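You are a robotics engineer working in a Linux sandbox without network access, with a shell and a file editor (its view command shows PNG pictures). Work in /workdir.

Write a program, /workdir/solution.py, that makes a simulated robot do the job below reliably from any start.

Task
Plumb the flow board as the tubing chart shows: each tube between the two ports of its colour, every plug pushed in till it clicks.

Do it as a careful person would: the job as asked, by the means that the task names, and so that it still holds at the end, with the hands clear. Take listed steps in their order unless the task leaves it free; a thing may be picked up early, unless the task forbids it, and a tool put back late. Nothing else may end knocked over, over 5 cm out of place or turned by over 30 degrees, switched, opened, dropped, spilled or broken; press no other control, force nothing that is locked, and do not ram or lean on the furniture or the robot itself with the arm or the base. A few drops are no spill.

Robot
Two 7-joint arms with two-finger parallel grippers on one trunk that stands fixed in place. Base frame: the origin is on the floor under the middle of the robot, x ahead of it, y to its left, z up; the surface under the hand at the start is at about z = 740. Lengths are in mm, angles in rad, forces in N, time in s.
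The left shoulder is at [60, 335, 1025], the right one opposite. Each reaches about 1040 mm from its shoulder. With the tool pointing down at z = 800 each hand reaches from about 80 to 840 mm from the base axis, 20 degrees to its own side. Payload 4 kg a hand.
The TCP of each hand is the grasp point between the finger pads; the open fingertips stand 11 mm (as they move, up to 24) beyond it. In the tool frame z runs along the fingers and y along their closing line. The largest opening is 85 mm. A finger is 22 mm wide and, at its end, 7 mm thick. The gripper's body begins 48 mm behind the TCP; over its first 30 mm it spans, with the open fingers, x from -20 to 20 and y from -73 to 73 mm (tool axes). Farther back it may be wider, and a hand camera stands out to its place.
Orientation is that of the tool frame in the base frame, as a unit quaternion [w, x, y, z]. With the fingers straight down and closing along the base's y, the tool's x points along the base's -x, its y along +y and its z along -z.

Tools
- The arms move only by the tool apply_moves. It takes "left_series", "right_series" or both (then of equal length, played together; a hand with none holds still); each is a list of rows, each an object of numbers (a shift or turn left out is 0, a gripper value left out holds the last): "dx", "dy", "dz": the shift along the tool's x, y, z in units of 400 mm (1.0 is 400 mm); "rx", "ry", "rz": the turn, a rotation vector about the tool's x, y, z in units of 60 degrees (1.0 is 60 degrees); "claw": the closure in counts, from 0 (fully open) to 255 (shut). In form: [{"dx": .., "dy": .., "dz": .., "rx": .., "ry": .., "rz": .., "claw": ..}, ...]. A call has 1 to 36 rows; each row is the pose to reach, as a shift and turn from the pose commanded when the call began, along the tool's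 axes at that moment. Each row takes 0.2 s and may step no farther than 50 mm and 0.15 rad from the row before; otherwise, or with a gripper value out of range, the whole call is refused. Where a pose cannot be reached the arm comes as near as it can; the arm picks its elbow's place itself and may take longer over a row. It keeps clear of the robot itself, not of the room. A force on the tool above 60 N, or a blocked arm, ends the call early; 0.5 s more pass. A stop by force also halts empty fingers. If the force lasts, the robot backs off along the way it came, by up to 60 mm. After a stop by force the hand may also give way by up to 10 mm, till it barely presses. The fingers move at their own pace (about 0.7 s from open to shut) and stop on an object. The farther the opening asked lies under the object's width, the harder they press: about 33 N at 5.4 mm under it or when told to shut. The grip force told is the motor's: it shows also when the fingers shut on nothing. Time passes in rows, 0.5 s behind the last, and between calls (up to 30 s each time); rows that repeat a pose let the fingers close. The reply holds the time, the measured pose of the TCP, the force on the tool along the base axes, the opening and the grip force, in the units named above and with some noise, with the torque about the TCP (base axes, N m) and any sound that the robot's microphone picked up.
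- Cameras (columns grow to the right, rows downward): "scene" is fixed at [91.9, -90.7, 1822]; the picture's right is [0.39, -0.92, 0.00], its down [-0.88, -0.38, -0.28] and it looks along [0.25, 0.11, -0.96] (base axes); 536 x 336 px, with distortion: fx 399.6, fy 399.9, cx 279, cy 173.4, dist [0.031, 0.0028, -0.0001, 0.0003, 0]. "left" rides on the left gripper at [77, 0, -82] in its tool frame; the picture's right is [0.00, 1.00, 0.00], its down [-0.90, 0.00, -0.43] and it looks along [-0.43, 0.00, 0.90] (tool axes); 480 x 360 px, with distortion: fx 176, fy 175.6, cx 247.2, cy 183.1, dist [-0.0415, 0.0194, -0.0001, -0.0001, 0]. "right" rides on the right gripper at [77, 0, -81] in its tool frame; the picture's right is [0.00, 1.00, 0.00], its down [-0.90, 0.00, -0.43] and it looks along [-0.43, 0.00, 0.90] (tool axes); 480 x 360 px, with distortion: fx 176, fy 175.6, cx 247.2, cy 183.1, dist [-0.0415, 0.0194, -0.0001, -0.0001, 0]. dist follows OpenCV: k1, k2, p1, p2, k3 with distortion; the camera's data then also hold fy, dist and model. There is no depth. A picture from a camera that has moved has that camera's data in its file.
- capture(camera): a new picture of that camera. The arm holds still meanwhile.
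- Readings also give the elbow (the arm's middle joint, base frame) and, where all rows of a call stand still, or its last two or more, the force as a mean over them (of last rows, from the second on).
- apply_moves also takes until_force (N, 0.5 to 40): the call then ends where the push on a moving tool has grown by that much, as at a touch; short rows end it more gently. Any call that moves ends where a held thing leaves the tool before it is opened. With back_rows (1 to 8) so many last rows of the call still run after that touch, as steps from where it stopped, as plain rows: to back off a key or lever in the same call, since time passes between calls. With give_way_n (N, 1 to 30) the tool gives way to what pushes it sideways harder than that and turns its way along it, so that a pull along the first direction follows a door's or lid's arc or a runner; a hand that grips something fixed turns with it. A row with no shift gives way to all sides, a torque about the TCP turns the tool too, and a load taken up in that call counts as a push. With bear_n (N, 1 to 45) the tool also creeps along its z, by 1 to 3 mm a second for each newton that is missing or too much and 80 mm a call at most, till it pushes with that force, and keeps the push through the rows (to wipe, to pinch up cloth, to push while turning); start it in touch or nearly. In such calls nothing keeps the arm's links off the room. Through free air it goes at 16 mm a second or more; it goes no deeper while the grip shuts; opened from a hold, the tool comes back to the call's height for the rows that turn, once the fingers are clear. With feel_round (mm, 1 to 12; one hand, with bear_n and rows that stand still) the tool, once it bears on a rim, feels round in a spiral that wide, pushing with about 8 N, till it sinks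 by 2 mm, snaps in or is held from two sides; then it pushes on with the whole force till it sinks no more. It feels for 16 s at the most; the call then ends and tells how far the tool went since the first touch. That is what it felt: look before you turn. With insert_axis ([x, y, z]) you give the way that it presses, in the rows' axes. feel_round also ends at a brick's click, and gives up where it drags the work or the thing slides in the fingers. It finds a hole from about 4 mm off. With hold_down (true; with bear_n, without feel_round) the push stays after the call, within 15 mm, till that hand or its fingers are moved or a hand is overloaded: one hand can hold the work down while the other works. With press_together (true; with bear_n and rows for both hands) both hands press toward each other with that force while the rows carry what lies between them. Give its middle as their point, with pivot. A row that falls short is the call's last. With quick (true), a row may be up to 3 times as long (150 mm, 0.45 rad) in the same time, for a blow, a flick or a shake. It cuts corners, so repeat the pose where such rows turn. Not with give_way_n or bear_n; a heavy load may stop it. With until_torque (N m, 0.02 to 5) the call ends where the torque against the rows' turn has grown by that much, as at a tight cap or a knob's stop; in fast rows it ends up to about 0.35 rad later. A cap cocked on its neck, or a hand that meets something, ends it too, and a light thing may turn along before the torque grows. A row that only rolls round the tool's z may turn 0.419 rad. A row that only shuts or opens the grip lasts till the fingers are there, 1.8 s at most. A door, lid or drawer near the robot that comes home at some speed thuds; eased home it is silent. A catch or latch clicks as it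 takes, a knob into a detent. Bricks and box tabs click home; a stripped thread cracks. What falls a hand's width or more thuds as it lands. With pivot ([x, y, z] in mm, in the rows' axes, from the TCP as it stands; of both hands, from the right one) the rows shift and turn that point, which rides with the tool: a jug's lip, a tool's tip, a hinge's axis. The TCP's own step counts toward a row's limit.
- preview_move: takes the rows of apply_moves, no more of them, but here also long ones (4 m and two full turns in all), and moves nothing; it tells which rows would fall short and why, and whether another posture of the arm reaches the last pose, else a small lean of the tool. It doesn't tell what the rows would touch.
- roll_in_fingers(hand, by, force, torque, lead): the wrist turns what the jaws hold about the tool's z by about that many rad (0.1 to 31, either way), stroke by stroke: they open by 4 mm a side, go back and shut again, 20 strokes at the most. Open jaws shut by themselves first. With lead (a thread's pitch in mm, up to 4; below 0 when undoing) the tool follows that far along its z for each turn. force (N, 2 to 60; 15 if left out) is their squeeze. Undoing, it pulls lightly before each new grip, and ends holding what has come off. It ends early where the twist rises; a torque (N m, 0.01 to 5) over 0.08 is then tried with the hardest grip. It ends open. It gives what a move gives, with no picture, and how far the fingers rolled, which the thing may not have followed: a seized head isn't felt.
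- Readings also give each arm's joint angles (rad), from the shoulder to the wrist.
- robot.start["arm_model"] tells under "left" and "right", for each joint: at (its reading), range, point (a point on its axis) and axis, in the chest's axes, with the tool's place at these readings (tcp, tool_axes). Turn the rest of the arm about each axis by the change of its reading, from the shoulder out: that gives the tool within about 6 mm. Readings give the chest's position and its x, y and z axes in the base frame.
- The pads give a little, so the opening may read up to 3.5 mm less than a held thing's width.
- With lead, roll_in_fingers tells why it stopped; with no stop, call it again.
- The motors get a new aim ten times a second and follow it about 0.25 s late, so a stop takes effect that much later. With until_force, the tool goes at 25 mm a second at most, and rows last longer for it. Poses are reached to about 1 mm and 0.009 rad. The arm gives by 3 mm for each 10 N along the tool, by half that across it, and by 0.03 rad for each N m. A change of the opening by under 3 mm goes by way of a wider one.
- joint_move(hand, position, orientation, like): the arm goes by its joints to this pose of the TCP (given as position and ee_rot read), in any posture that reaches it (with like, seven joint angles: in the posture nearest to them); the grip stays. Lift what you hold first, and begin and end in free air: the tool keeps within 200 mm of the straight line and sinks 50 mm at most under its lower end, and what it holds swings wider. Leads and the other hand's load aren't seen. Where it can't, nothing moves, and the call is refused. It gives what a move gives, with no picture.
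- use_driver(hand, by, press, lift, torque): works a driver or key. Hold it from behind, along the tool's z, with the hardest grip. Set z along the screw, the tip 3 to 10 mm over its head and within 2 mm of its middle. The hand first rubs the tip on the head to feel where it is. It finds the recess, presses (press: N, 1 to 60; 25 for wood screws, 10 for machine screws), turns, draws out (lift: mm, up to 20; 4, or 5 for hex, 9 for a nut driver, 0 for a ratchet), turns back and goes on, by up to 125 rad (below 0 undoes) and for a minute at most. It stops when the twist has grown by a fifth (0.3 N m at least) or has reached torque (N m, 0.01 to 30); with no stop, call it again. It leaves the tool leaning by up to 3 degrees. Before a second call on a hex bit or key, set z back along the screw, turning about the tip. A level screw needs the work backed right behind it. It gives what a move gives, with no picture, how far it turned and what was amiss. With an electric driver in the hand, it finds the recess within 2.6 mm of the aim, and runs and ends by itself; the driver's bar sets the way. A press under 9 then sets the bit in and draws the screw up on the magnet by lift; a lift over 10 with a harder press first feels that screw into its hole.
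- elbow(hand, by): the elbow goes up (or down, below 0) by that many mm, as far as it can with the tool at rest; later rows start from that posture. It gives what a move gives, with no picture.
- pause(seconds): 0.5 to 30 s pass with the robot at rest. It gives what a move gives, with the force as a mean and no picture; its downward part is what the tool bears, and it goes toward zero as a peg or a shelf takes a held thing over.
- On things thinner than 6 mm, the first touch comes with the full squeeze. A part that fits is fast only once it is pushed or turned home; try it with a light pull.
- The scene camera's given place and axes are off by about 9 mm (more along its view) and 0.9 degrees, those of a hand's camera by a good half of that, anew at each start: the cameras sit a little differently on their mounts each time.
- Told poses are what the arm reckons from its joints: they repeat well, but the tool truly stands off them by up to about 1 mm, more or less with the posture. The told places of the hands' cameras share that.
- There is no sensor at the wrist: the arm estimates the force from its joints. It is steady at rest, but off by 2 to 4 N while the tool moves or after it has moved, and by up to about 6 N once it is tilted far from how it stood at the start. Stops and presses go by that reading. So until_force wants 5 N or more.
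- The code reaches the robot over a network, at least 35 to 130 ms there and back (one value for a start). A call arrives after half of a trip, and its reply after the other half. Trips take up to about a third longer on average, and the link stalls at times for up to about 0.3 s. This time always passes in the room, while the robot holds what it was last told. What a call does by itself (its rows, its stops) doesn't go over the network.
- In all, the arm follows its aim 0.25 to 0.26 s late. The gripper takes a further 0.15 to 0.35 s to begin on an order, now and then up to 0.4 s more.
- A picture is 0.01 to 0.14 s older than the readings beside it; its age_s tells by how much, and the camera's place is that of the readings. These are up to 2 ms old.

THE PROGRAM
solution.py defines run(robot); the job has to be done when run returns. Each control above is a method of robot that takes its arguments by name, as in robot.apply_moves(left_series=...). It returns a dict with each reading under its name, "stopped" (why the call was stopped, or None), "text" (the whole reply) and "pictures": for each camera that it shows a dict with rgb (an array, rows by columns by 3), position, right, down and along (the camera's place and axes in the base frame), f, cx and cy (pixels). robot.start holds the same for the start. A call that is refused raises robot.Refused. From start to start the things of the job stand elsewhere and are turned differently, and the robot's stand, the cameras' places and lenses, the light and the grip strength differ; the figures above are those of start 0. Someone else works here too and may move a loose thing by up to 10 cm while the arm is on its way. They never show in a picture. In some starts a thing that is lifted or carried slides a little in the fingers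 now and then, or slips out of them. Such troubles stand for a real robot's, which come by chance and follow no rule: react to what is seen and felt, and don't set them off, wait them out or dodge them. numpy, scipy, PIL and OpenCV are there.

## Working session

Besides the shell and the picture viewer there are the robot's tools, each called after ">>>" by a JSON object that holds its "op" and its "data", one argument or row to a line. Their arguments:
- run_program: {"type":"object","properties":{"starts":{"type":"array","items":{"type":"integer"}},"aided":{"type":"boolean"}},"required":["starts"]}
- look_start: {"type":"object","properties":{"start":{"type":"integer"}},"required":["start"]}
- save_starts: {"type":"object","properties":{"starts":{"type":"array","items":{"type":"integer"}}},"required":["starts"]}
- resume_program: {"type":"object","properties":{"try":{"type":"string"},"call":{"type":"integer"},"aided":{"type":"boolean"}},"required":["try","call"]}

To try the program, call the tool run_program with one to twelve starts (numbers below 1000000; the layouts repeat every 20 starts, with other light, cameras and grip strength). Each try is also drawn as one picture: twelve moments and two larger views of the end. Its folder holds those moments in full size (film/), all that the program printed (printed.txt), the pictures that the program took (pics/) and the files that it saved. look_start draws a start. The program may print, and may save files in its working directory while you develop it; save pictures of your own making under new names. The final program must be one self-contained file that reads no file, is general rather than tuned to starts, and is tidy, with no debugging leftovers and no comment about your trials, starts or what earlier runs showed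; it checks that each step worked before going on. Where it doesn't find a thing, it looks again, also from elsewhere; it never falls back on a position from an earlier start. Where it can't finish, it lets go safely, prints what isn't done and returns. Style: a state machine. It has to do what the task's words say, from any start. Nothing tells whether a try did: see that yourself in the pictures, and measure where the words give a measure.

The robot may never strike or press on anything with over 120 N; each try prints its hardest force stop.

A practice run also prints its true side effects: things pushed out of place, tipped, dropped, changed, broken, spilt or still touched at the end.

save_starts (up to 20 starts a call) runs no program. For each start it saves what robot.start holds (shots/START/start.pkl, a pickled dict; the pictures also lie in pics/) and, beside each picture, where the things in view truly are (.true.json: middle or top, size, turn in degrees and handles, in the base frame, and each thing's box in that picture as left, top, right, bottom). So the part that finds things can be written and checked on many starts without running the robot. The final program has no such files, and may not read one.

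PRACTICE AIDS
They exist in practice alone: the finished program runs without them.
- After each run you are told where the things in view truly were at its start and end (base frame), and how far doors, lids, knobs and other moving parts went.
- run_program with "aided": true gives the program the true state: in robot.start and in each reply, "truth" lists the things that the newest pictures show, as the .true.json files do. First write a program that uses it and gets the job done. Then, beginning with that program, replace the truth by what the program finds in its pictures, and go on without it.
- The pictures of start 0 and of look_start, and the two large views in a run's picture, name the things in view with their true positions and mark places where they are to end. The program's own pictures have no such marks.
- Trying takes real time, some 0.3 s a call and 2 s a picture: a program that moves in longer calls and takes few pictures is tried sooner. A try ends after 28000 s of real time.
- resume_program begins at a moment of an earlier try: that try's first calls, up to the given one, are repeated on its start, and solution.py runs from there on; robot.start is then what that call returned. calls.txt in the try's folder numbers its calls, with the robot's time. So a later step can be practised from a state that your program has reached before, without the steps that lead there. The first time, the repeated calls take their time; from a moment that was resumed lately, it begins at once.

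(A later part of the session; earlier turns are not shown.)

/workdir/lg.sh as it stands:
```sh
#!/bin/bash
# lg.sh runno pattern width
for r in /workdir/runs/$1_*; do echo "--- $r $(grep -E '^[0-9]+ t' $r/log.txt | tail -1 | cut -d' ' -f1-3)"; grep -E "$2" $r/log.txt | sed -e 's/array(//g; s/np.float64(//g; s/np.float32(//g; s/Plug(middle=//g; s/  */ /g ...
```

>>> {"op": "run_program", "data": {
  "starts": [70,71,72,73,75,76,77,78,79,61,62,63],
  "aided": true
}}

```text
start 70: the program ran to its end; ended at 646 s after 351 calls; force stops 0; side effects: none; picture: runs/031_start70/film.png
truly, at the start (base frame, mm): red tube middle [480.0, -329.0, 743.0]; red tube plug middle [415.0, -256.0, 747.0], turned 59.0 degrees; red tube plug middle [383.0, -314.0, 747.0], turned 59.0 degrees; yellow tube middle [592.0, -266.0, 743.0]; yellow tube plug middle [580.0, -108.0, 747.0], turned 1.0 degrees; yellow tube plug middle [604.0, -423.0, 747.0], turned -179.0 degrees; blue tube middle [579.0, -497.0, 743.0]; blue tube plug middle [517.0, -421.0, 747.0], turned 57.0 degrees; blue tube plug middle [483.0, -478.0, 747.0], turned 57.0 degrees; green tube middle [502.0, 318.0, 743.0]; green tube plug middle [429.0, 383.0, 747.0], turned 66.0 degrees; green tube plug middle [404.0, 322.0, 747.0], turned 66.0 degrees; black tube middle [437.0, 220.0, 743.0]; black tube plug middle [350.0, 264.0, 747.0], turned 81.0 degrees; black tube plug middle [341.0, 199.0, 747.0], turned 81.0 degrees; flow board middle [443.0, -43.0, 762.0], turned -93.0 degrees
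truly, at the end (base frame, mm): red tube middle [485.0, 43.0, 828.0]; red tube plug middle [481.0, 95.0, 795.0], turned 80.0 degrees; red tube plug middle [415.0, 37.0, 795.0], turned -71.0 degrees; yellow tube middle [415.0, 37.0, 817.0]; yellow tube plug middle [460.0, 33.0, 795.0], turned 80.0 degrees; yellow tube plug middle [457.0, -13.0, 796.0], turned -69.0 degrees; blue tube middle [479.0, -10.0, 803.0]; blue tube plug middle [412.0, -10.0, 795.0], turned 87.0 degrees; blue tube plug middle [502.0, -67.0, 795.0], turned -8.0 degrees; green tube middle [452.0, -190.0, 874.0]; green tube plug middle [423.0, -127.0, 796.0], turned 72.0 degrees; green tube plug middle [494.0, -191.0, 795.0], turned -91.0 degrees; black tube middle [386.0, -148.0, 877.0]; black tube plug middle [372.0, -79.0, 795.0], turned 71.0 degrees; black tube plug middle [420.0, -172.0, 795.0], turned -97.0 degrees; flow board middle [443.0, -43.0, 762.0], turned -93.0 degrees
All tubes are plumbed as the chart shows.

start 71: the program ran to its end; ended at 827 s after 468 calls; force stops 0; side effects: none; picture: runs/031_start71/film.png
truly, at the start (base frame, mm): red tube middle [403.0, -228.0, 743.0]; red tube plug middle [307.0, -206.0, 747.0], turned 95.0 degrees; red tube plug middle [316.0, -272.0, 747.0], turned 95.0 degrees; yellow tube middle [512.0, -303.0, 743.0]; yellow tube plug middle [511.0, -145.0, 747.0], turned -3.0 degrees; yellow tube plug middle [506.0, -460.0, 747.0], turned -8.0 degrees; blue tube middle [432.0, -382.0, 743.0]; blue tube plug middle [336.0, -359.0, 747.0], turned 95.0 degrees; blue tube plug middle [345.0, -425.0, 747.0], turned 93.0 degrees; green tube middle [456.0, 338.0, 743.0]; green tube plug middle [373.0, 389.0, 747.0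], turned 76.0 degrees; green tube plug middle [359.0, 324.0, 747.0], turned 76.0 degrees; black tube middle [379.0, 225.0, 743.0]; black tube plug middle [291.0, 267.0, 747.0], turned 83.0 degrees; black tube plug middle [284.0, 201.0, 747.0], turned 83.0 degrees; flow board middle [365.0, -4.0, 762.0], turned -88.0 degrees
truly, at the end (base frame, mm): red tube middle [362.0, 123.0, 881.0]; red tube plug middle [391.0, 137.0, 795.0], turned 92.0 degrees; red tube plug middle [331.0, 71.0, 796.0], turned -69.0 degrees; yellow tube middle [346.0, 89.0, 819.0]; yellow tube plug middle [376.0, 73.0, 795.0], turned 60.0 degrees; yellow tube plug middle [378.0, 27.0, 795.0], turned -65.0 degrees; blue tube middle [350.0, -42.0, 825.0]; blue tube plug middle [426.0, -23.0, 796.0], turned -70.0 degrees; blue tube plug middle [331.0, 26.0, 795.0], turned 47.0 degrees; green tube middle [346.0, -46.0, 794.0]; green tube plug middle [406.0, -59.0, 774.0], turned -14.0 degrees; green tube plug middle [410.0, -121.0, 789.0], turned -150.0 degrees; black tube middle [360.0, -76.0, 801.0]; black tube plug middle [298.0, -46.0, 795.0], turned 71.0 degrees; black tube plug middle [354.0, -134.0, 795.0], turned -54.0 degrees; flow board middle [365.0, -4.0, 762.0], turned -88.0 degrees
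The board has moved by up to 19 mm.
plug_in (green): the plug didn't click in the port 'cell in'
plug_in (green): the plug didn't click in the port 'cell in'
unplug (green): the right hand shut to 0.0 mm, not on a plug
unplug (green): the right hand shut to 0.0 mm, not on a plug
unplug (green): the right hand shut to 0.0 mm, not on a plug
unplug (green): the right hand shut to 0.0 mm, not on a plug
unplug (green): the right hand shut to 0.0 mm, not on a plug
unplug (green): the right hand shut to 0.0 mm, not on a plug
unplug (green): the right hand shut to 0.0 mm, not on a plug
unplug (green): the right hand shut to 0.0 mm, not on a plug
unplug (green): the right hand shut to 0.0 mm, not on a plug
unplug (green): the right hand shut to 0.0 mm, not on a plug
The board has moved by up to 18 mm.
check: no plug is to be seen in column out
Not plumbed: green.

start 72: the program ran to its end; ended at 724 s after 394 calls; force stops 0; side effects: none; picture: runs/031_start72/film.png
truly, at the start (base frame, mm): red tube middle [535.0, -188.0, 743.0]; red tube plug middle [437.0, -179.0, 747.0], turned 103.0 degrees; red tube plug middle [454.0, -243.0, 747.0], turned 103.0 degrees; yellow tube middle [579.0, -250.0, 743.0]; yellow tube plug middle [627.0, -100.0, 747.0], turned -21.0 degrees; yellow tube plug middle [531.0, -401.0, 747.0], turned 156.0 degrees; blue tube middle [636.0, -306.0, 745.0]; blue tube plug middle [550.0, -267.0, 747.0], turned 84.0 degrees; blue tube plug middle [541.0, -321.0, 748.0], turned 169.0 degrees; green tube middle [640.0, 383.0, 743.0]; green tube plug middle [572.0, 453.0, 747.0], turned 62.0 degrees; green tube plug middle [543.0, 394.0, 747.0], turned 62.0 degrees; black tube middle [520.0, 263.0, 743.0]; black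 tube plug middle [448.0, 330.0, 747.0], turned 64.0 degrees; black tube plug middle [422.0, 269.0, 747.0], turned 65.0 degrees; flow board middle [479.0, 36.0, 762.0], turned -87.0 degrees
truly, at the end (base frame, mm): red tube middle [433.0, 173.0, 816.0]; red tube plug middle [442.0, 111.0, 795.0], turned -146.0 degrees; red tube plug middle [502.0, 177.0, 795.0], turned 65.0 degrees; yellow tube middle [461.0, 129.0, 817.0]; yellow tube plug middle [489.0, 114.0, 795.0], turned 74.0 degrees; yellow tube plug middle [491.0, 68.0, 796.0], turned -69.0 degrees; blue tube middle [464.0, 28.0, 801.0]; blue tube plug middle [540.0, 19.0, 795.0], turned -140.0 degrees; blue tube plug middle [445.0, 65.0, 795.0], turned 55.0 degrees; green tube middle [473.0, -121.0, 825.0]; green tube plug middle [546.0, -106.0, 795.0], turned -55.0 degrees; green tube plug middle [469.0, -50.0, 795.0], turned 70.0 degrees; black tube middle [408.0, -93.0, 834.0]; black tube plug middle [413.0, -7.0, 795.0], turned 71.0 degrees; black tube plug middle [471.0, -95.0, 795.0], turned -93.0 degrees; flow board middle [479.0, 36.0, 762.0], turned -87.0 degrees
pick_up (red): the plug slipped from the right hand
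All tubes are plumbed as the chart shows.

start 73: the program ran to its end; ended at 570 s after 319 calls; force stops 0; side effects: none; picture: runs/031_start73/film.png
truly, at the start (base frame, mm): red tube middle [456.0, -226.0, 743.0]; red tube plug middle [360.0, -213.0, 747.0], turned 100.0 degrees; red tube plug middle [373.0, -277.0, 747.0], turned 100.0 degrees; yellow tube middle [531.0, -251.0, 743.0]; yellow tube plug middle [516.0, -94.0, 747.0], turned 2.0 degrees; yellow tube plug middle [545.0, -408.0, 747.0], turned -178.0 degrees; blue tube middle [387.0, -399.0, 743.0]; blue tube plug middle [294.0, -369.0, 747.0], turned 90.0 degrees; blue tube plug middle [296.0, -435.0, 747.0], turned 90.0 degrees; green tube middle [388.0, 348.0, 742.0]; green tube plug middle [302.0, 390.0, 747.0], turned 80.0 degrees; green tube plug middle [292.0, 324.0, 747.0], turned 80.0 degrees; black tube middle [517.0, 313.0, 743.0]; black tube plug middle [420.0, 302.0, 747.0], turned 114.0 degrees; black tube plug middle [449.0, 243.0, 747.0], turned 114.0 degrees; flow board middle [381.0, -6.0, 762.0], turned -93.0 degrees
truly, at the end (base frame, mm): red tube middle [385.0, 122.0, 879.0]; red tube plug middle [418.0, 132.0, 795.0], turned 96.0 degrees; red tube plug middle [352.0, 73.0, 796.0], turned -71.0 degrees; yellow tube middle [356.0, 80.0, 822.0]; yellow tube plug middle [398.0, 70.0, 795.0], turned 80.0 degrees; yellow tube plug middle [396.0, 24.0, 795.0], turned -69.0 degrees; blue tube middle [422.0, 38.0, 810.0]; blue tube plug middle [350.0, 26.0, 795.0], turned 93.0 degrees; blue tube plug middle [440.0, -29.0, 795.0], turned -70.0 degrees; green tube middle [387.0, -154.0, 872.0]; green tube plug middle [362.0, -90.0, 795.0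], turned 70.0 degrees; green tube plug middle [434.0, -154.0, 795.0], turned -89.0 degrees; black tube middle [288.0, -119.0, 836.0]; black tube plug middle [360.0, -135.0, 795.0], turned -53.0 degrees; black tube plug middle [311.0, -43.0, 795.0], turned 69.0 degrees; flow board middle [381.0, -6.0, 762.0], turned -93.0 degrees
All tubes are plumbed as the chart shows.

start 75: the program ran to its end; ended at 646 s after 356 calls; force stops 0; side effects: none; picture: runs/031_start75/film.png
truly, at the start (base frame, mm): red tube middle [397.0, -241.0, 743.0]; red tube plug middle [317.0, -185.0, 747.0], turned 73.0 degrees; red tube plug middle [300.0, -248.0, 747.0], turned 73.0 degrees; yellow tube middle [477.0, -224.0, 743.0]; yellow tube plug middle [469.0, -67.0, 747.0], turned 0.0 degrees; yellow tube plug middle [486.0, -382.0, 747.0], turned 180.0 degrees; blue tube middle [339.0, -398.0, 743.0]; blue tube plug middle [271.0, -328.0, 747.0], turned 62.0 degrees; green tube middle [421.0, 352.0, 743.0]; green tube plug middle [361.0, 429.0, 747.0], turned 56.0 degrees; green tube plug middle [326.0, 373.0, 747.0], turned 56.0 degrees; black tube middle [342.0, 295.0, 743.0]; black tube plug middle [253.0, 335.0, 747.0], turned 83.0 degrees; black tube plug middle [247.0, 270.0, 747.0], turned 83.0 degrees; flow board middle [321.0, 52.0, 762.0], turned -93.0 degrees; tubing chart middle [674.0, 48.0, 873.0], turned -104.0 degrees
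truly, at the end (base frame, mm): red tube middle [328.0, 177.0, 880.0]; red tube plug middle [359.0, 190.0, 795.0], turned 90.0 degrees; red tube plug middle [292.0, 131.0, 795.0], turned -70.0 degrees; yellow tube middle [298.0, 137.0, 818.0]; yellow tube plug middle [338.0, 128.0, 795.0], turned 83.0 degrees; yellow tube plug middle [336.0, 82.0, 795.0], turned -71.0 degrees; blue tube middle [357.0, 87.0, 804.0]; blue tube plug middle [290.0, 84.0, 795.0], turned 97.0 degrees; blue tube plug middle [380.0, 28.0, 795.0], turned -20.0 degrees; green tube middle [328.0, -96.0, 873.0]; green tube plug middle [301.0, -32.0, 795.0], turned 71.0 degrees; green tube plug middle [373.0, -97.0, 795.0], turned -94.0 degrees; black tube middle [263.0, -54.0, 876.0]; black tube plug middle [251.0, 15.0, 795.0], turned 69.0 degrees; black tube plug middle [299.0, -78.0, 795.0], turned -101.0 degrees; flow board middle [321.0, 52.0, 762.0], turned -93.0 degrees
pick_up (blue): the plug slipped from the right hand
All tubes are plumbed as the chart shows.

start 76: the program ran to its end; ended at 709 s after 408 calls; force stops 0; side effects: none; picture: runs/031_start76/film.png
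truly, at the start (base frame, mm): red tube middle [517.0, -343.0, 743.0]; red tube plug middle [420.0, -350.0, 747.0], turned 111.0 degrees; red tube plug middle [446.0, -410.0, 747.0], turned 111.0 degrees; yellow tube middle [620.0, -378.0, 743.0]; yellow tube plug middle [593.0, -223.0, 747.0], turned 7.0 degrees; yellow tube plug middle [648.0, -534.0, 747.0], turned -173.0 degrees; blue tube middle [481.0, -487.0, 743.0]; blue tube plug middle [383.0, -482.0, 747.0], turned 105.0 degrees; blue tube plug middle [402.0, -546.0, 747.0], turned 105.0 degrees; green tube middle [508.0, 294.0, 743.0]; green tube plug middle [411.0, 284.0, 747.0], turned 113.0 degrees; green tube plug middle [439.0, 224.0, 747.0], turned 113.0 degrees; black tube middle [444.0, 95.0, 743.0]; black tube plug middle [387.0, 174.0, 747.0], turned 52.0 degrees; black tube plug middle [350.0, 120.0, 747.0], turned 57.0 degrees; flow board middle [455.0, -110.0, 763.0], turned -93.0 degrees
truly, at the end (base frame, mm): red tube middle [488.0, -12.0, 810.0]; red tube plug middle [491.0, 29.0, 795.0], turned 86.0 degrees; red tube plug middle [425.0, -32.0, 796.0], turned -19.0 degrees; yellow tube middle [445.0, -14.0, 815.0]; yellow tube plug middle [471.0, -34.0, 796.0], turned 75.0 degrees; yellow tube plug middle [469.0, -80.0, 795.0], turned -69.0 degrees; blue tube middle [495.0, -65.0, 809.0]; blue tube plug middle [423.0, -78.0, 795.0], turned 92.0 degrees; blue tube plug middle [514.0, -133.0, 795.0], turned -71.0 degrees; green tube middle [465.0, -256.0, 874.0]; green tube plug middle [436.0, -195.0, 795.0], turned 71.0 degrees; green tube plug middle [509.0, -258.0, 795.0], turned -90.0 degrees; black tube middle [430.0, -182.0, 799.0]; black tube plug middle [434.0, -240.0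, 795.0], turned -177.0 degrees; black tube plug middle [385.0, -147.0, 795.0], turned 69.0 degrees; flow board middle [455.0, -110.0, 762.0], turned -92.0 degrees
plug_in (black): the plug didn't click in the port 'waste'
plug_in (black): the plug didn't click in the port 'waste'
All tubes are plumbed as the chart shows.

start 77: the program ran to its end; ended at 685 s after 378 calls; force stops 0; side effects: none; picture: runs/031_start77/film.png
truly, at the start (base frame, mm): red tube middle [495.0, -171.0, 744.0]; red tube plug middle [398.0, -163.0, 747.0], turned 105.0 degrees; red tube plug middle [415.0, -227.0, 747.0], turned 105.0 degrees; yellow tube middle [517.0, -213.0, 743.0]; yellow tube plug middle [521.0, -55.0, 747.0], turned 81.0 degrees; yellow tube plug middle [513.0, -371.0, 747.0], turned 176.0 degrees; blue tube middle [398.0, -337.0, 743.0]; blue tube plug middle [301.0, -329.0, 747.0], turned 103.0 degrees; blue tube plug middle [318.0, -392.0, 747.0], turned 103.0 degrees; green tube middle [472.0, 435.0, 743.0]; green tube plug middle [375.0, 449.0, 747.0], turned 99.0 degrees; green tube plug middle [388.0, 385.0, 747.0], turned 99.0 degrees; black tube middle [529.0, 323.0, 743.0]; black tube plug middle [433.0, 343.0, 747.0], turned 96.0 degrees; black tube plug middle [442.0, 278.0, 747.0], turned 96.0 degrees; tubing chart middle [709.0, -76.0, 873.0], turned -79.0 degrees
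truly, at the end (base frame, mm): red tube middle [390.0, 171.0, 881.0]; red tube plug middle [415.0, 191.0, 795.0], turned 84.0 degrees; red tube plug middle [354.0, 126.0, 795.0], turned -68.0 degrees; yellow tube middle [355.0, 95.0, 810.0]; yellow tube plug middle [401.0, 127.0, 795.0], turned 28.0 degrees; yellow tube plug middle [403.0, 81.0, 795.0], turned -31.0 degrees; blue tube middle [431.0, 94.0, 808.0]; blue tube plug middle [356.0, 79.0, 795.0], turned 98.0 degrees; blue tube plug middle [452.0, 32.0, 796.0], turned -69.0 degrees; green tube middle [384.0, -105.0, 850.0]; green tube plug middle [457.0, -93.0, 795.0], turned -52.0 degrees; green tube plug middle [379.0, -36.0, 795.0], turned 71.0 degrees; black tube middle [328.0, -76.0, 858.0]; black tube plug middle [324.0, 7.0, 795.0], turned 72.0 degrees; black tube plug middle [381.0, -81.0, 795.0], turned -91.0 degrees; tubing chart middle [709.0, -76.0, 873.0], turned -79.0 degrees
plug_in (yellow): the plug didn't click in the port 'injector 3'
plug_in (yellow): the plug didn't click in the port 'injector 3'
All tubes are plumbed as the chart shows.

start 78: the program ran to its end; ended at 717 s after 378 calls; force stops 0; side effects: none; picture: runs/031_start78/film.png
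truly, at the start (base frame, mm): red tube middle [495.0, -244.0, 745.0]; red tube plug middle [399.0, -225.0, 747.0], turned 98.0 degrees; red tube plug middle [409.0, -291.0, 747.0], turned 100.0 degrees; yellow tube middle [523.0, -237.0, 743.0]; yellow tube plug middle [538.0, -80.0, 747.0], turned -8.0 degrees; yellow tube plug middle [507.0, -394.0, 747.0], turned -6.0 degrees; blue tube middle [454.0, -367.0, 742.0]; blue tube plug middle [362.0, -340.0, 747.0], turned 94.0 degrees; blue tube plug middle [368.0, -405.0, 747.0], turned 95.0 degrees; green tube middle [417.0, 403.0, 743.0]; green tube plug middle [323.0, 430.0, 747.0], turned 91.0 degrees; green tube plug middle [327.0, 364.0, 747.0], turned 91.0 degrees; black tube middle [484.0, 310.0, 743.0]; black tube plug middle [391.0, 280.0, 747.0], turned 125.0 degrees; black tube plug middle [431.0, 227.0, 747.0], turned 126.0 degrees; flow board middle [390.0, 3.0, 762.0], turned -92.0 degrees
truly, at the end (base frame, mm): red tube middle [423.0, 100.0, 810.0]; red tube plug middle [424.0, 142.0, 795.0], turned 90.0 degrees; red tube plug middle [359.0, 81.0, 795.0], turned -25.0 degrees; yellow tube middle [364.0, 87.0, 822.0]; yellow tube plug middle [405.0, 80.0, 795.0], turned 72.0 degrees; yellow tube plug middle [404.0, 34.0, 795.0], turned -74.0 degrees; blue tube middle [432.0, 43.0, 808.0]; blue tube plug middle [358.0, 35.0, 795.0], turned 66.0 degrees; blue tube plug middle [450.0, -18.0, 795.0], turned -70.0 degrees; green tube middle [400.0, -144.0, 872.0]; green tube plug middle [373.0, -81.0, 795.0], turned 72.0 degrees; green tube plug middle [446.0, -144.0, 795.0], turned -94.0 degrees; black tube middle [337.0, -103.0, 875.0]; black tube plug middle [321.0, -35.0, 795.0], turned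 58.0 degrees; black tube plug middle [371.0, -126.0, 795.0], turned -93.0 degrees; flow board middle [390.0, 3.0, 762.0], turned -92.0 degrees
pick_up (black): the plug slipped from the left hand
plug_in (red): the plug didn't click in the port 'injector 1'
All tubes are plumbed as the chart shows.

start 79: the program ran to its end; ended at 597 s after 336 calls; force stops 0; side effects: none; picture: runs/031_start79/film.png
truly, at the start (base frame, mm): red tube middle [458.0, -204.0, 743.0]; red tube plug middle [365.0, -174.0, 747.0], turned 90.0 degrees; red tube plug middle [367.0, -240.0, 747.0], turned 90.0 degrees; yellow tube middle [604.0, -213.0, 743.0]; yellow tube plug middle [585.0, -56.0, 747.0], turned 4.0 degrees; yellow tube plug middle [623.0, -370.0, 747.0], turned -177.0 degrees; blue tube middle [543.0, -341.0, 743.0]; blue tube plug middle [456.0, -296.0, 747.0], turned 80.0 degrees; blue tube plug middle [447.0, -361.0, 747.0], turned 80.0 degrees; green tube middle [562.0, 393.0, 743.0]; green tube plug middle [496.0, 465.0, 747.0], turned 60.0 degrees; green tube plug middle [465.0, 407.0, 747.0], turned 60.0 degrees; black tube middle [450.0, 306.0, 743.0]; black tube plug middle [361.0, 344.0, 747.0], turned 85.0 degrees; black tube plug middle [357.0, 278.0, 747.0], turned 85.0 degrees; tubing chart middle [748.0, -77.0, 873.0], turned -101.0 degrees
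truly, at the end (base frame, mm): red tube middle [492.0, 135.0, 846.0]; red tube plug middle [486.0, 191.0, 795.0], turned 81.0 degrees; red tube plug middle [424.0, 127.0, 796.0], turned -70.0 degrees; yellow tube middle [457.0, 59.0, 840.0]; yellow tube plug middle [470.0, 128.0, 795.0], turned 75.0 degrees; yellow tube plug middle [470.0, 82.0, 795.0], turned -75.0 degrees; blue tube middle [495.0, 96.0, 809.0]; blue tube plug middle [424.0, 81.0, 795.0], turned 91.0 degrees; blue tube plug middle [518.0, 31.0, 795.0], turned -70.0 degrees; green tube middle [474.0, -97.0, 871.0]; green tube plug middle [443.0, -35.0, 795.0], turned 71.0 degrees; green tube plug middle [519.0, -94.0, 795.0], turned -93.0 degrees; black tube middle [371.0, -67.0, 829.0]; black tube plug middle [444.0, -80.0, 795.0], turned -53.0 degrees; black tube plug middle [390.0, 10.0, 795.0], turned 69.0 degrees; tubing chart middle [748.0, -77.0, 873.0], turned -101.0 degrees
All tubes are plumbed as the chart shows.

start 61: the program ran to its end; ended at 577 s after 332 calls; force stops 0; side effects: none; picture: runs/031_start61/film.png
truly, at the start (base frame, mm): red tube middle [532.0, -277.0, 744.0]; red tube plug middle [441.0, -242.0, 747.0], turned -94.0 degrees; red tube plug middle [439.0, -306.0, 747.0], turned -75.0 degrees; yellow tube middle [577.0, -278.0, 744.0]; yellow tube plug middle [537.0, -125.0, 747.0], turned 15.0 degrees; yellow tube plug middle [610.0, -432.0, 747.0], turned -167.0 degrees; blue tube middle [392.0, -321.0, 742.0]; blue tube plug middle [292.0, -294.0, 747.0], turned 118.0 degrees; blue tube plug middle [328.0, -350.0, 747.0], turned 122.0 degrees; green tube middle [416.0, 403.0, 743.0]; green tube plug middle [323.0, 433.0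, 747.0], turned 90.0 degrees; green tube plug middle [326.0, 367.0, 747.0], turned 90.0 degrees; black tube middle [505.0, 244.0, 743.0]; black tube plug middle [414.0, 280.0, 747.0], turned 86.0 degrees; black tube plug middle [412.0, 214.0, 747.0], turned 86.0 degrees; flow board middle [392.0, -3.0, 762.0], turned -89.0 degrees
truly, at the end (base frame, mm): red tube middle [390.0, 123.0, 879.0]; red tube plug middle [420.0, 137.0, 795.0], turned 93.0 degrees; red tube plug middle [358.0, 73.0, 795.0], turned -70.0 degrees; yellow tube middle [362.0, 80.0, 820.0]; yellow tube plug middle [404.0, 74.0, 795.0], turned 80.0 degrees; yellow tube plug middle [405.0, 28.0, 795.0], turned -70.0 degrees; blue tube middle [421.0, 25.0, 807.0]; blue tube plug middle [358.0, 27.0, 795.0], turned 48.0 degrees; blue tube plug middle [452.0, -22.0, 795.0], turned -71.0 degrees; green tube middle [409.0, -151.0, 872.0]; green tube plug middle [378.0, -89.0, 795.0], turned 71.0 degrees; green tube plug middle [455.0, -147.0, 795.0], turned -92.0 degrees; black tube middle [382.0, -73.0, 801.0]; black tube plug middle [325.0, -44.0, 795.0], turned 17.0 degrees; black tube plug middle [379.0, -134.0, 795.0], turned -86.0 degrees; flow board middle [392.0, -3.0, 762.0], turned -89.0 degrees
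All tubes are plumbed as the chart shows.

start 62: the program ran to its end; ended at 782 s after 447 calls; force stops 0; side effects: none; picture: runs/031_start62/film.png
truly, at the start (base frame, mm): red tube middle [559.0, -309.0, 744.0]; red tube plug middle [463.0, -290.0, 747.0], turned 98.0 degrees; red tube plug middle [473.0, -356.0, 747.0], turned 103.0 degrees; yellow tube middle [576.0, -372.0, 743.0]; yellow tube plug middle [573.0, -214.0, 747.0], turned 89.0 degrees; yellow tube plug middle [579.0, -529.0, 747.0], turned 178.0 degrees; blue tube middle [479.0, -415.0, 743.0]; blue tube plug middle [392.0, -371.0, 747.0], turned 81.0 degrees; blue tube plug middle [384.0, -436.0, 747.0], turned 81.0 degrees; green tube middle [555.0, 361.0, 743.0]; green tube plug middle [458.0, 367.0, 747.0], turned 104.0 degrees; green tube plug middle [476.0, 304.0, 747.0], turned 104.0 degrees; black tube middle [524.0, 244.0, 743.0]; black tube plug middle [427.0, 255.0, 747.0], turned 101.0 degrees; black tube plug middle [442.0, 191.0, 747.0], turned 101.0 degrees; flow board middle [439.0, -67.0, 762.0], turned -94.0 degrees
truly, at the end (base frame, mm): red tube middle [411.0, 79.0, 817.0]; red tube plug middle [478.0, 71.0, 795.0], turned -115.0 degrees; red tube plug middle [411.0, 12.0, 796.0], turned 17.0 degrees; yellow tube middle [414.0, 18.0, 826.0]; yellow tube plug middle [457.0, 9.0, 795.0], turned 74.0 degrees; yellow tube plug middle [453.0, -36.0, 796.0], turned -70.0 degrees; blue tube middle [480.0, -26.0, 807.0]; blue tube plug middle [408.0, -34.0, 795.0], turned 84.0 degrees; blue tube plug middle [498.0, -91.0, 795.0], turned -70.0 degrees; green tube middle [407.0, -195.0, 826.0]; green tube plug middle [490.0, -215.0,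 795.0], turned -27.0 degrees; green tube plug middle [419.0, -150.0, 795.0], turned 66.0 degrees; black tube middle [378.0, -178.0, 873.0]; black tube plug middle [369.0, -102.0, 796.0], turned 69.0 degrees; black tube plug middle [416.0, -196.0, 795.0], turned -91.0 degrees; tubing chart middle [726.0, -170.0, 873.0], turned -93.0 degrees
plug_in (green): the plug slipped from the right hand
plug_in (green): the plug slipped from the left hand
plug_in (green): the plug didn't click in the port 'column out'
All tubes are plumbed as the chart shows.

start 63: the program ran to its end; ended at 652 s after 342 calls; force stops 0; side effects: none; picture: runs/031_start63/film.png
truly, at the start (base frame, mm): red tube middle [410.0, -332.0, 743.0]; red tube plug middle [312.0, -330.0, 747.0], turned 107.0 degrees; red tube plug middle [333.0, -392.0, 747.0], turned 106.0 degrees; yellow tube middle [472.0, -331.0, 743.0]; yellow tube plug middle [486.0, -173.0, 747.0], turned -8.0 degrees; yellow tube plug middle [456.0, -488.0, 747.0], turned -4.0 degrees; blue tube middle [452.0, -465.0, 746.0]; blue tube plug middle [400.0, -421.0, 747.0], turned 89.0 degrees; blue tube plug middle [401.0, -487.0, 747.0], turned 88.0 degrees; green tube middle [447.0, 288.0, 743.0]; green tube plug middle [364.0, 339.0, 747.0], turned 76.0 degrees; green tube plug middle [350.0, 275.0, 747.0], turned 76.0 degrees; black tube middle [443.0, 189.0, 743.0]; black tube plug middle [346.0, 198.0, 747.0], turned 102.0 degrees; black tube plug middle [362.0, 134.0, 747.0], turned 103.0 degrees; tubing chart middle [640.0, -125.0, 873.0], turned -80.0 degrees
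truly, at the end (base frame, mm): red tube middle [337.0, 28.0, 878.0]; red tube plug middle [376.0, 30.0, 796.0], turned 96.0 degrees; red tube plug middle [308.0, -28.0, 797.0], turned -68.0 degrees; yellow tube middle [315.0, -20.0, 817.0]; yellow tube plug middle [354.0, -32.0, 795.0], turned 53.0 degrees; yellow tube plug middle [350.0, -78.0, 795.0], turned -46.0 degrees; blue tube middle [373.0, -81.0, 811.0]; blue tube plug middle [304.0, -75.0, 796.0], turned 27.0 degrees; blue tube plug middle [393.0, -133.0, 795.0], turned -71.0 degrees; green tube middle [341.0, -254.0, 874.0]; green tube plug middle [313.0, -191.0, 795.0], turned 71.0 degrees; green tube plug middle [383.0, -257.0, 795.0], turned -88.0 degrees; black tube middle [279.0, -210.0, 878.0]; black tube plug middle [263.0, -142.0, 796.0], turned 72.0 degrees; black tube plug middle [309.0, -236.0, 795.0], turned -95.0 degrees; flow board middle [335.0, -108.0, 762.0], turned -95.0 degrees
plug_in (red): the plug didn't click in the port 'injector 1'
All tubes are plumbed as the chart shows.
```

```bash
cd /workdir && ls && ./lg.sh 031 "follow|SEEK|rings" 200 | head -80; grep -l "hardest press" runs/031_*/log.txt; ls runs/031_start71
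```

```text
dev
final_v6.py
lg.sh
mk.py
mont.py
pics
runs
sec.sh
shots
solution.py
src
src_v1
src_v2
src_v3
src_v4
src_v5
src_v6
start0
t.py
t2.py
tl.sh
tr.py
v
--- /workdir/runs/031_start61 332 t576.7 r1140
 # follow [391.64 -4.44 740. ] -88.97 0.72 1.95
 # rings {'cell in': [ 0.26, -0.25, 0. ]), 'cell out': [ 0.18, -0.08, 0. ])}
 # rings {'injector 4': [ 0.47, -0.38, 0. ]), 'cell in': [ 0.37, -0.66, 0. ])}
 # follow [393.82 -3.55 740. ] -88.02 0.72 3.58
 # rings {'cell in': [0.05, 0.27, 0. ])}
 # rings {'cell in': [0.41, 0.02, 0. ])}
 # follow [393.07 -4.32 740. ] -88.40 0.70 2.37
 # rings {'injector 3': [ 0.21, -0.44, 0. ]), 'injector 4': [-0. , -0.09, 0. ])}
 # rings {'injector 1': [-0.08, -0.17, 0. ]), 'injector 2': [ 0.12, -0.26, 0. ]), 'injector 3': [ 0.09, -0.43, 0. ]), 'injector 4': [-0.02, -0.28, 0. ])}
 # follow [392.34 -4.46 740. ] -88.67 0.64 2.02
 # rings {'pump': [ 0.34, -0.66, 0. ]), 'injector 1': [ 0.1, -0.4, 0. ]), 'injector 3': [-0.05, -0.25, 0. ])}
 # rings {'pump': [-0.03, 0.1 , 0. ]), 'injector 1': [0. , 0.34, 0. ]), 'injector 2': [-0.13, 0.24, 0. ])}
 # follow [392.73 -4.64 740. ] -88.71 0.59 2.16
 # rings {'injector 1': [0.1 , 0.02, 0. ])}
 # rings {'pump': [-0.48, -0.29, 0. ])}
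 # follow [392.57 -3.84 740. ] -88.72 0.50 1.35
--- /workdir/runs/031_start62 447 t782.4 r1590
 # follow [439.49 -69.13 740. ] -93.03 0.77 1.89
 # rings {'cell in': [-0.53, 0.64, 0. ]), 'cell out': [-0.48, 0.37, 0. ])}
 # rings {'injector 4': [ 0.48, -0.24, 0. ]), 'cell in': [ 0.39, -0.93, 0. ])}
 # follow [440.08 -70.02 740. ] -92.80 0.74 3.16
 # rings {'cell in': [-0.61, 0.4 , 0. ])}
 # rings {'cell in': [ 0.18, -0.37, 0. ])}
 # rings {'cell in': [-0.14, -0.01, 0. ])}
 # rings {'cell in': [-0.05, 0.17, 0. ])}
 # rings {'cell in': [-0.05, -0.04, 0. ])}
 # follow [438.6 -68.71 740. ] -93.49 0.72 1.56
 # rings {'injector 3': [ 0.3 , -1.04, 0. ]), 'injector 4': [ 0.53, -0.77, 0. ])}
 # rings {'injector 1': [ 0.21, -0.14, 0. ]), 'injector 2': [ 0.54, -0.13, 0. ]), 'injector 3': [ 0.45, -0.44, 0. ]), 'injector 4': [ 0.21, -0.46, 0. ])}
 # follow [438.8 -69.78 740. ] -93.52 0.68 2.17
 # rings {'pump': [0.31, 0.03, 0. ]), 'injector 1': [ 0.53, -0.22, 0. ]), 'injector 2': [ 0.11, -0.06, 0. ]), 'injector 3': [ 0.15, -0.05, 0. ])}
 # rings {'pump': [0.12, 0.16, 0. ]), 'injector 1': [-0.07, 0.01, 0. ]), 'injector 2': [-0.22, 0.06, 0. ])}
 # follow [439.21 -69.9 740. ] -93.51 0.64 2.14
 # rings {'pump': [0.32, 0.28, 0. ]), 'injector 1': [ 0.25, -0. , 0. ])}
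 # rings {'pump': [ 0.11, -0.06, 0. ])}
 # follow [439.28 -70.58 740. ] -93.57 0.57 2.75
--- /workdir/runs/031_start63 342 t651.5 r1373
 # follow [ 331.39 -109.66 740. ] -94.72 0.79 5.60
 # rings {'cell in': [-1.86, 0. , 0. ]), 'cell out': [-1.73, -0.01, 0. ])}
 # rings {'injector 3': [ 0.16, -0.16, 0. ]), 'injector 4': [ 0.11, -0.18, 0. ]), 'cell in': [ 0.2 , -0.09, 0. ])}
 # follow [ 331.47 -109.88 740. ] -94.76 0.76 5.72
 # rings {'cell in': [-1.64, -0.66, 0. ])}
 # rings {'cell in': [ 0.44, -0.16, 0. ])}
 # follow [ 332.09 -109.45 740. ] -94.64 0.74 4.66
 # rings {'injector 3': [-1.07, -1.04, 0. ]), 'injector 4': [-0.88, -1.24, 0. ])}
 # rings {'injector 1': [ 0.09, -0.18, 0. ]), 'injector 2': [ 0.04, -0.16, 0. ]), 'injector 3': [ 0.13, -0.14, 0. ]), 'injector 4': [ 0.09, -0.21, 0. ])}
 # follow [ 331.81 -110.19 740. ] -94.50 0.70 4.85
 # rings {'pump': [-1.51, 0.71, 0. ]), 'injector 1': [-1.49, 0.22, 0. ]), 'injector 2': [-1.47, 0.59, 0. ]), 'injector 3': [-1.48, 0.3 , 0. ])}
 # rings {'pump': [-0.11, 0.01, 0. ]), 'injector 1': [-0.16, -0.13, 0. ]), 'injector 2': [0.13, 0.2 , 0. ])}
 # follow [ 331.73 -111.17 740. ] -94.51 0.67 5.48
 # rings {'pump': [-0.32, 1.43, 0. ])}
 # rings {'pump': [-0.39, 0.89, 0. ]), 'injector 1': [-0.31, 0.64, 0. ])}
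 # rings {'pump': [-0.08, 0.22, 0. ])}
 # follow [ 332.26 -110.85 740. ] -94.39 0.58 4.55
--- /workdir/runs/031_start70 351 t645.5 r1318
 # follow [443.92 -44.43 740. ] -92.63 0.76 2.79
 # rings {'cell in': [ 0.34, -0.79, 0. ]), 'cell out': [ 0.32, -0.7 , 0. ])}
 # rings {'injector 4': [ 0.09, -0.23, 0. ]), 'cell in': [ 0.07, -0.31, 0. ])}
 # follow [444.22 -44.71 740. ] -92.47 0.74 3.40
 # rings {'cell in': [ 0.38, -0.94, 0. ])}
 # rings {'cell in': [-0.1 , -0.35, 0. ])}
 # follow [442.87 -43.52 740. ] -93.33 0.71 1.89
 # rings {'injector 3': [ 0.04, -0.37, 0. ]), 'injector 4': [ 0.16, -0.2 , 0. ])}
 # rings {'injector 1': [-0.11, -0.15, 0. ]), 'injector 2': [ 0.02, -0.11, 0. ]), 'injector 3': [-0.05, -0.28, 0. ]), 'injector 4': [-0.06, -0.21, 0. ])}
 # follow [443.95 -44.82 740. ] -92.77 0.68 3.00
 # rings {'injector 1': [ 0.15, -0.94, 0. ]), 'injector 2': [-0.13, -0.72, 0. ]), 'injector 3': [-0.05, -0.67, 0. ])}
 # rings {'pump': [-0.49, 0.14, 0. ]), 'injector 1': [-0.55, 0.02, 0. ]), 'injector 2': [-0.52, 0.25, 0. ])}
 # follow [443.45 -44.27 740. ] -92.89 0.64 2.47
 # rings {'pump': [-0.18, -0.27, 0. ]), 'injector 1': [-0.1 , -0.41, 0. ])}
 # rings {'pump': [-0.4 , -0.31, 0. ])}
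 # follow [443.36 -44.29 740. ] -93.12 0.55 2.22
--- /workdir/runs/031_start71 468 t827.2 r1709
 # follow [365.97 -3.56 740. ] -87.49 0.77 3.94
 # rings {'cell in': [0.1 , 0.44, 0. ]), 'cell out': [0.12, 0.19, 0. ])}
 # rings {'injector 4': [ 0.2 , -0.18, 0. ]), 'cell in': [0.16, 0.12, 0. ])}
 # follow [366.06 -3.45 740. ] -87.53 0.73 3.93
 # rings {'cell in': [-0.42, 1. , 0. ])}
 # rings {}
== SEEK_BOARD green after call 135
c001_scene.pkl
c002_left.pkl
c003_right.pkl
c008_left.pkl
c010_left.pkl
c012_left.pkl
c014_left.pkl
c016_left.pkl
c018_left.pkl
c021_right.pkl
c023_right.pkl
c025_right.pkl
c027_right.pkl
c029_right.pkl
c031_right.pkl
c034_left.pkl
c038_left.pkl
c039_right.pkl
c041_left.pkl
c045_left.pkl
c050_left.pkl
c053_right.pkl
c055_right.pkl
c057_right.pkl
c059_right.pkl
c061_right.pkl
c063_right.pkl
c066_right.pkl
c069_right.pkl
c081_left.pkl
c095_left.pkl
c096_right.pkl
c098_left.pkl
c101_left.pkl
c106_left.pkl
c109_right.pkl
c111_right.pkl
c113_right.pkl
c115_right.pkl
c117_right.pkl
c120_right.pkl
c123_right.pkl
c135_left.pkl
c137_right.pkl
c139_left.pkl
c146_left.pkl
c160_left.pkl
c162_right.pkl
c164_left.pkl
c176_left.pkl
c190_right.pkl
c199_right.pkl
c208_right.pkl
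c217_right.pkl
c226_right.pkl
c235_right.pkl
c244_right.pkl
c253_right.pkl
c262_right.pkl
c271_right.pkl
c281_left.pkl
c282_right.pkl
c284_right.pkl
c287_right.pkl
c292_right.pkl
c295_left.pkl
c297_left.pkl
c299_left.pkl
c301_left.pkl
c304_left.pkl
c307_right.pkl
c319_left.pkl
c332_left.pkl
c333_right.pkl
c335_right.pkl
c338_right.pkl
c343_right.pkl
c346_left.pkl
c348_left.pkl
c350_left.pkl
c352_left.pkl
c354_left.pkl
c356_left.pkl
c358_left.pkl
c360_left.pkl
c363_left.pkl
c366_right.pkl
c373_right.pkl
c381_left.pkl
c394_left.pkl
c395_right.pkl
c397_right.pkl
c400_right.pkl
c405_right.pkl
c408_left.pkl
c410_left.pkl
c412_left.pkl
c414_left.pkl
c416_left.pkl
c419_left.pkl
c422_right.pkl
c429_right.pkl
c437_left.pkl
c450_left.pkl
c451_right.pkl
c453_left.pkl
c454_right.pkl
c456_left.pkl
c457_right.pkl
c459_left.pkl
c460_right.pkl
c463_left.pkl
c464_right.pkl
calls.txt
film
film.png
log.txt
pics
printed.txt
snaps.pkl
solution.py
```

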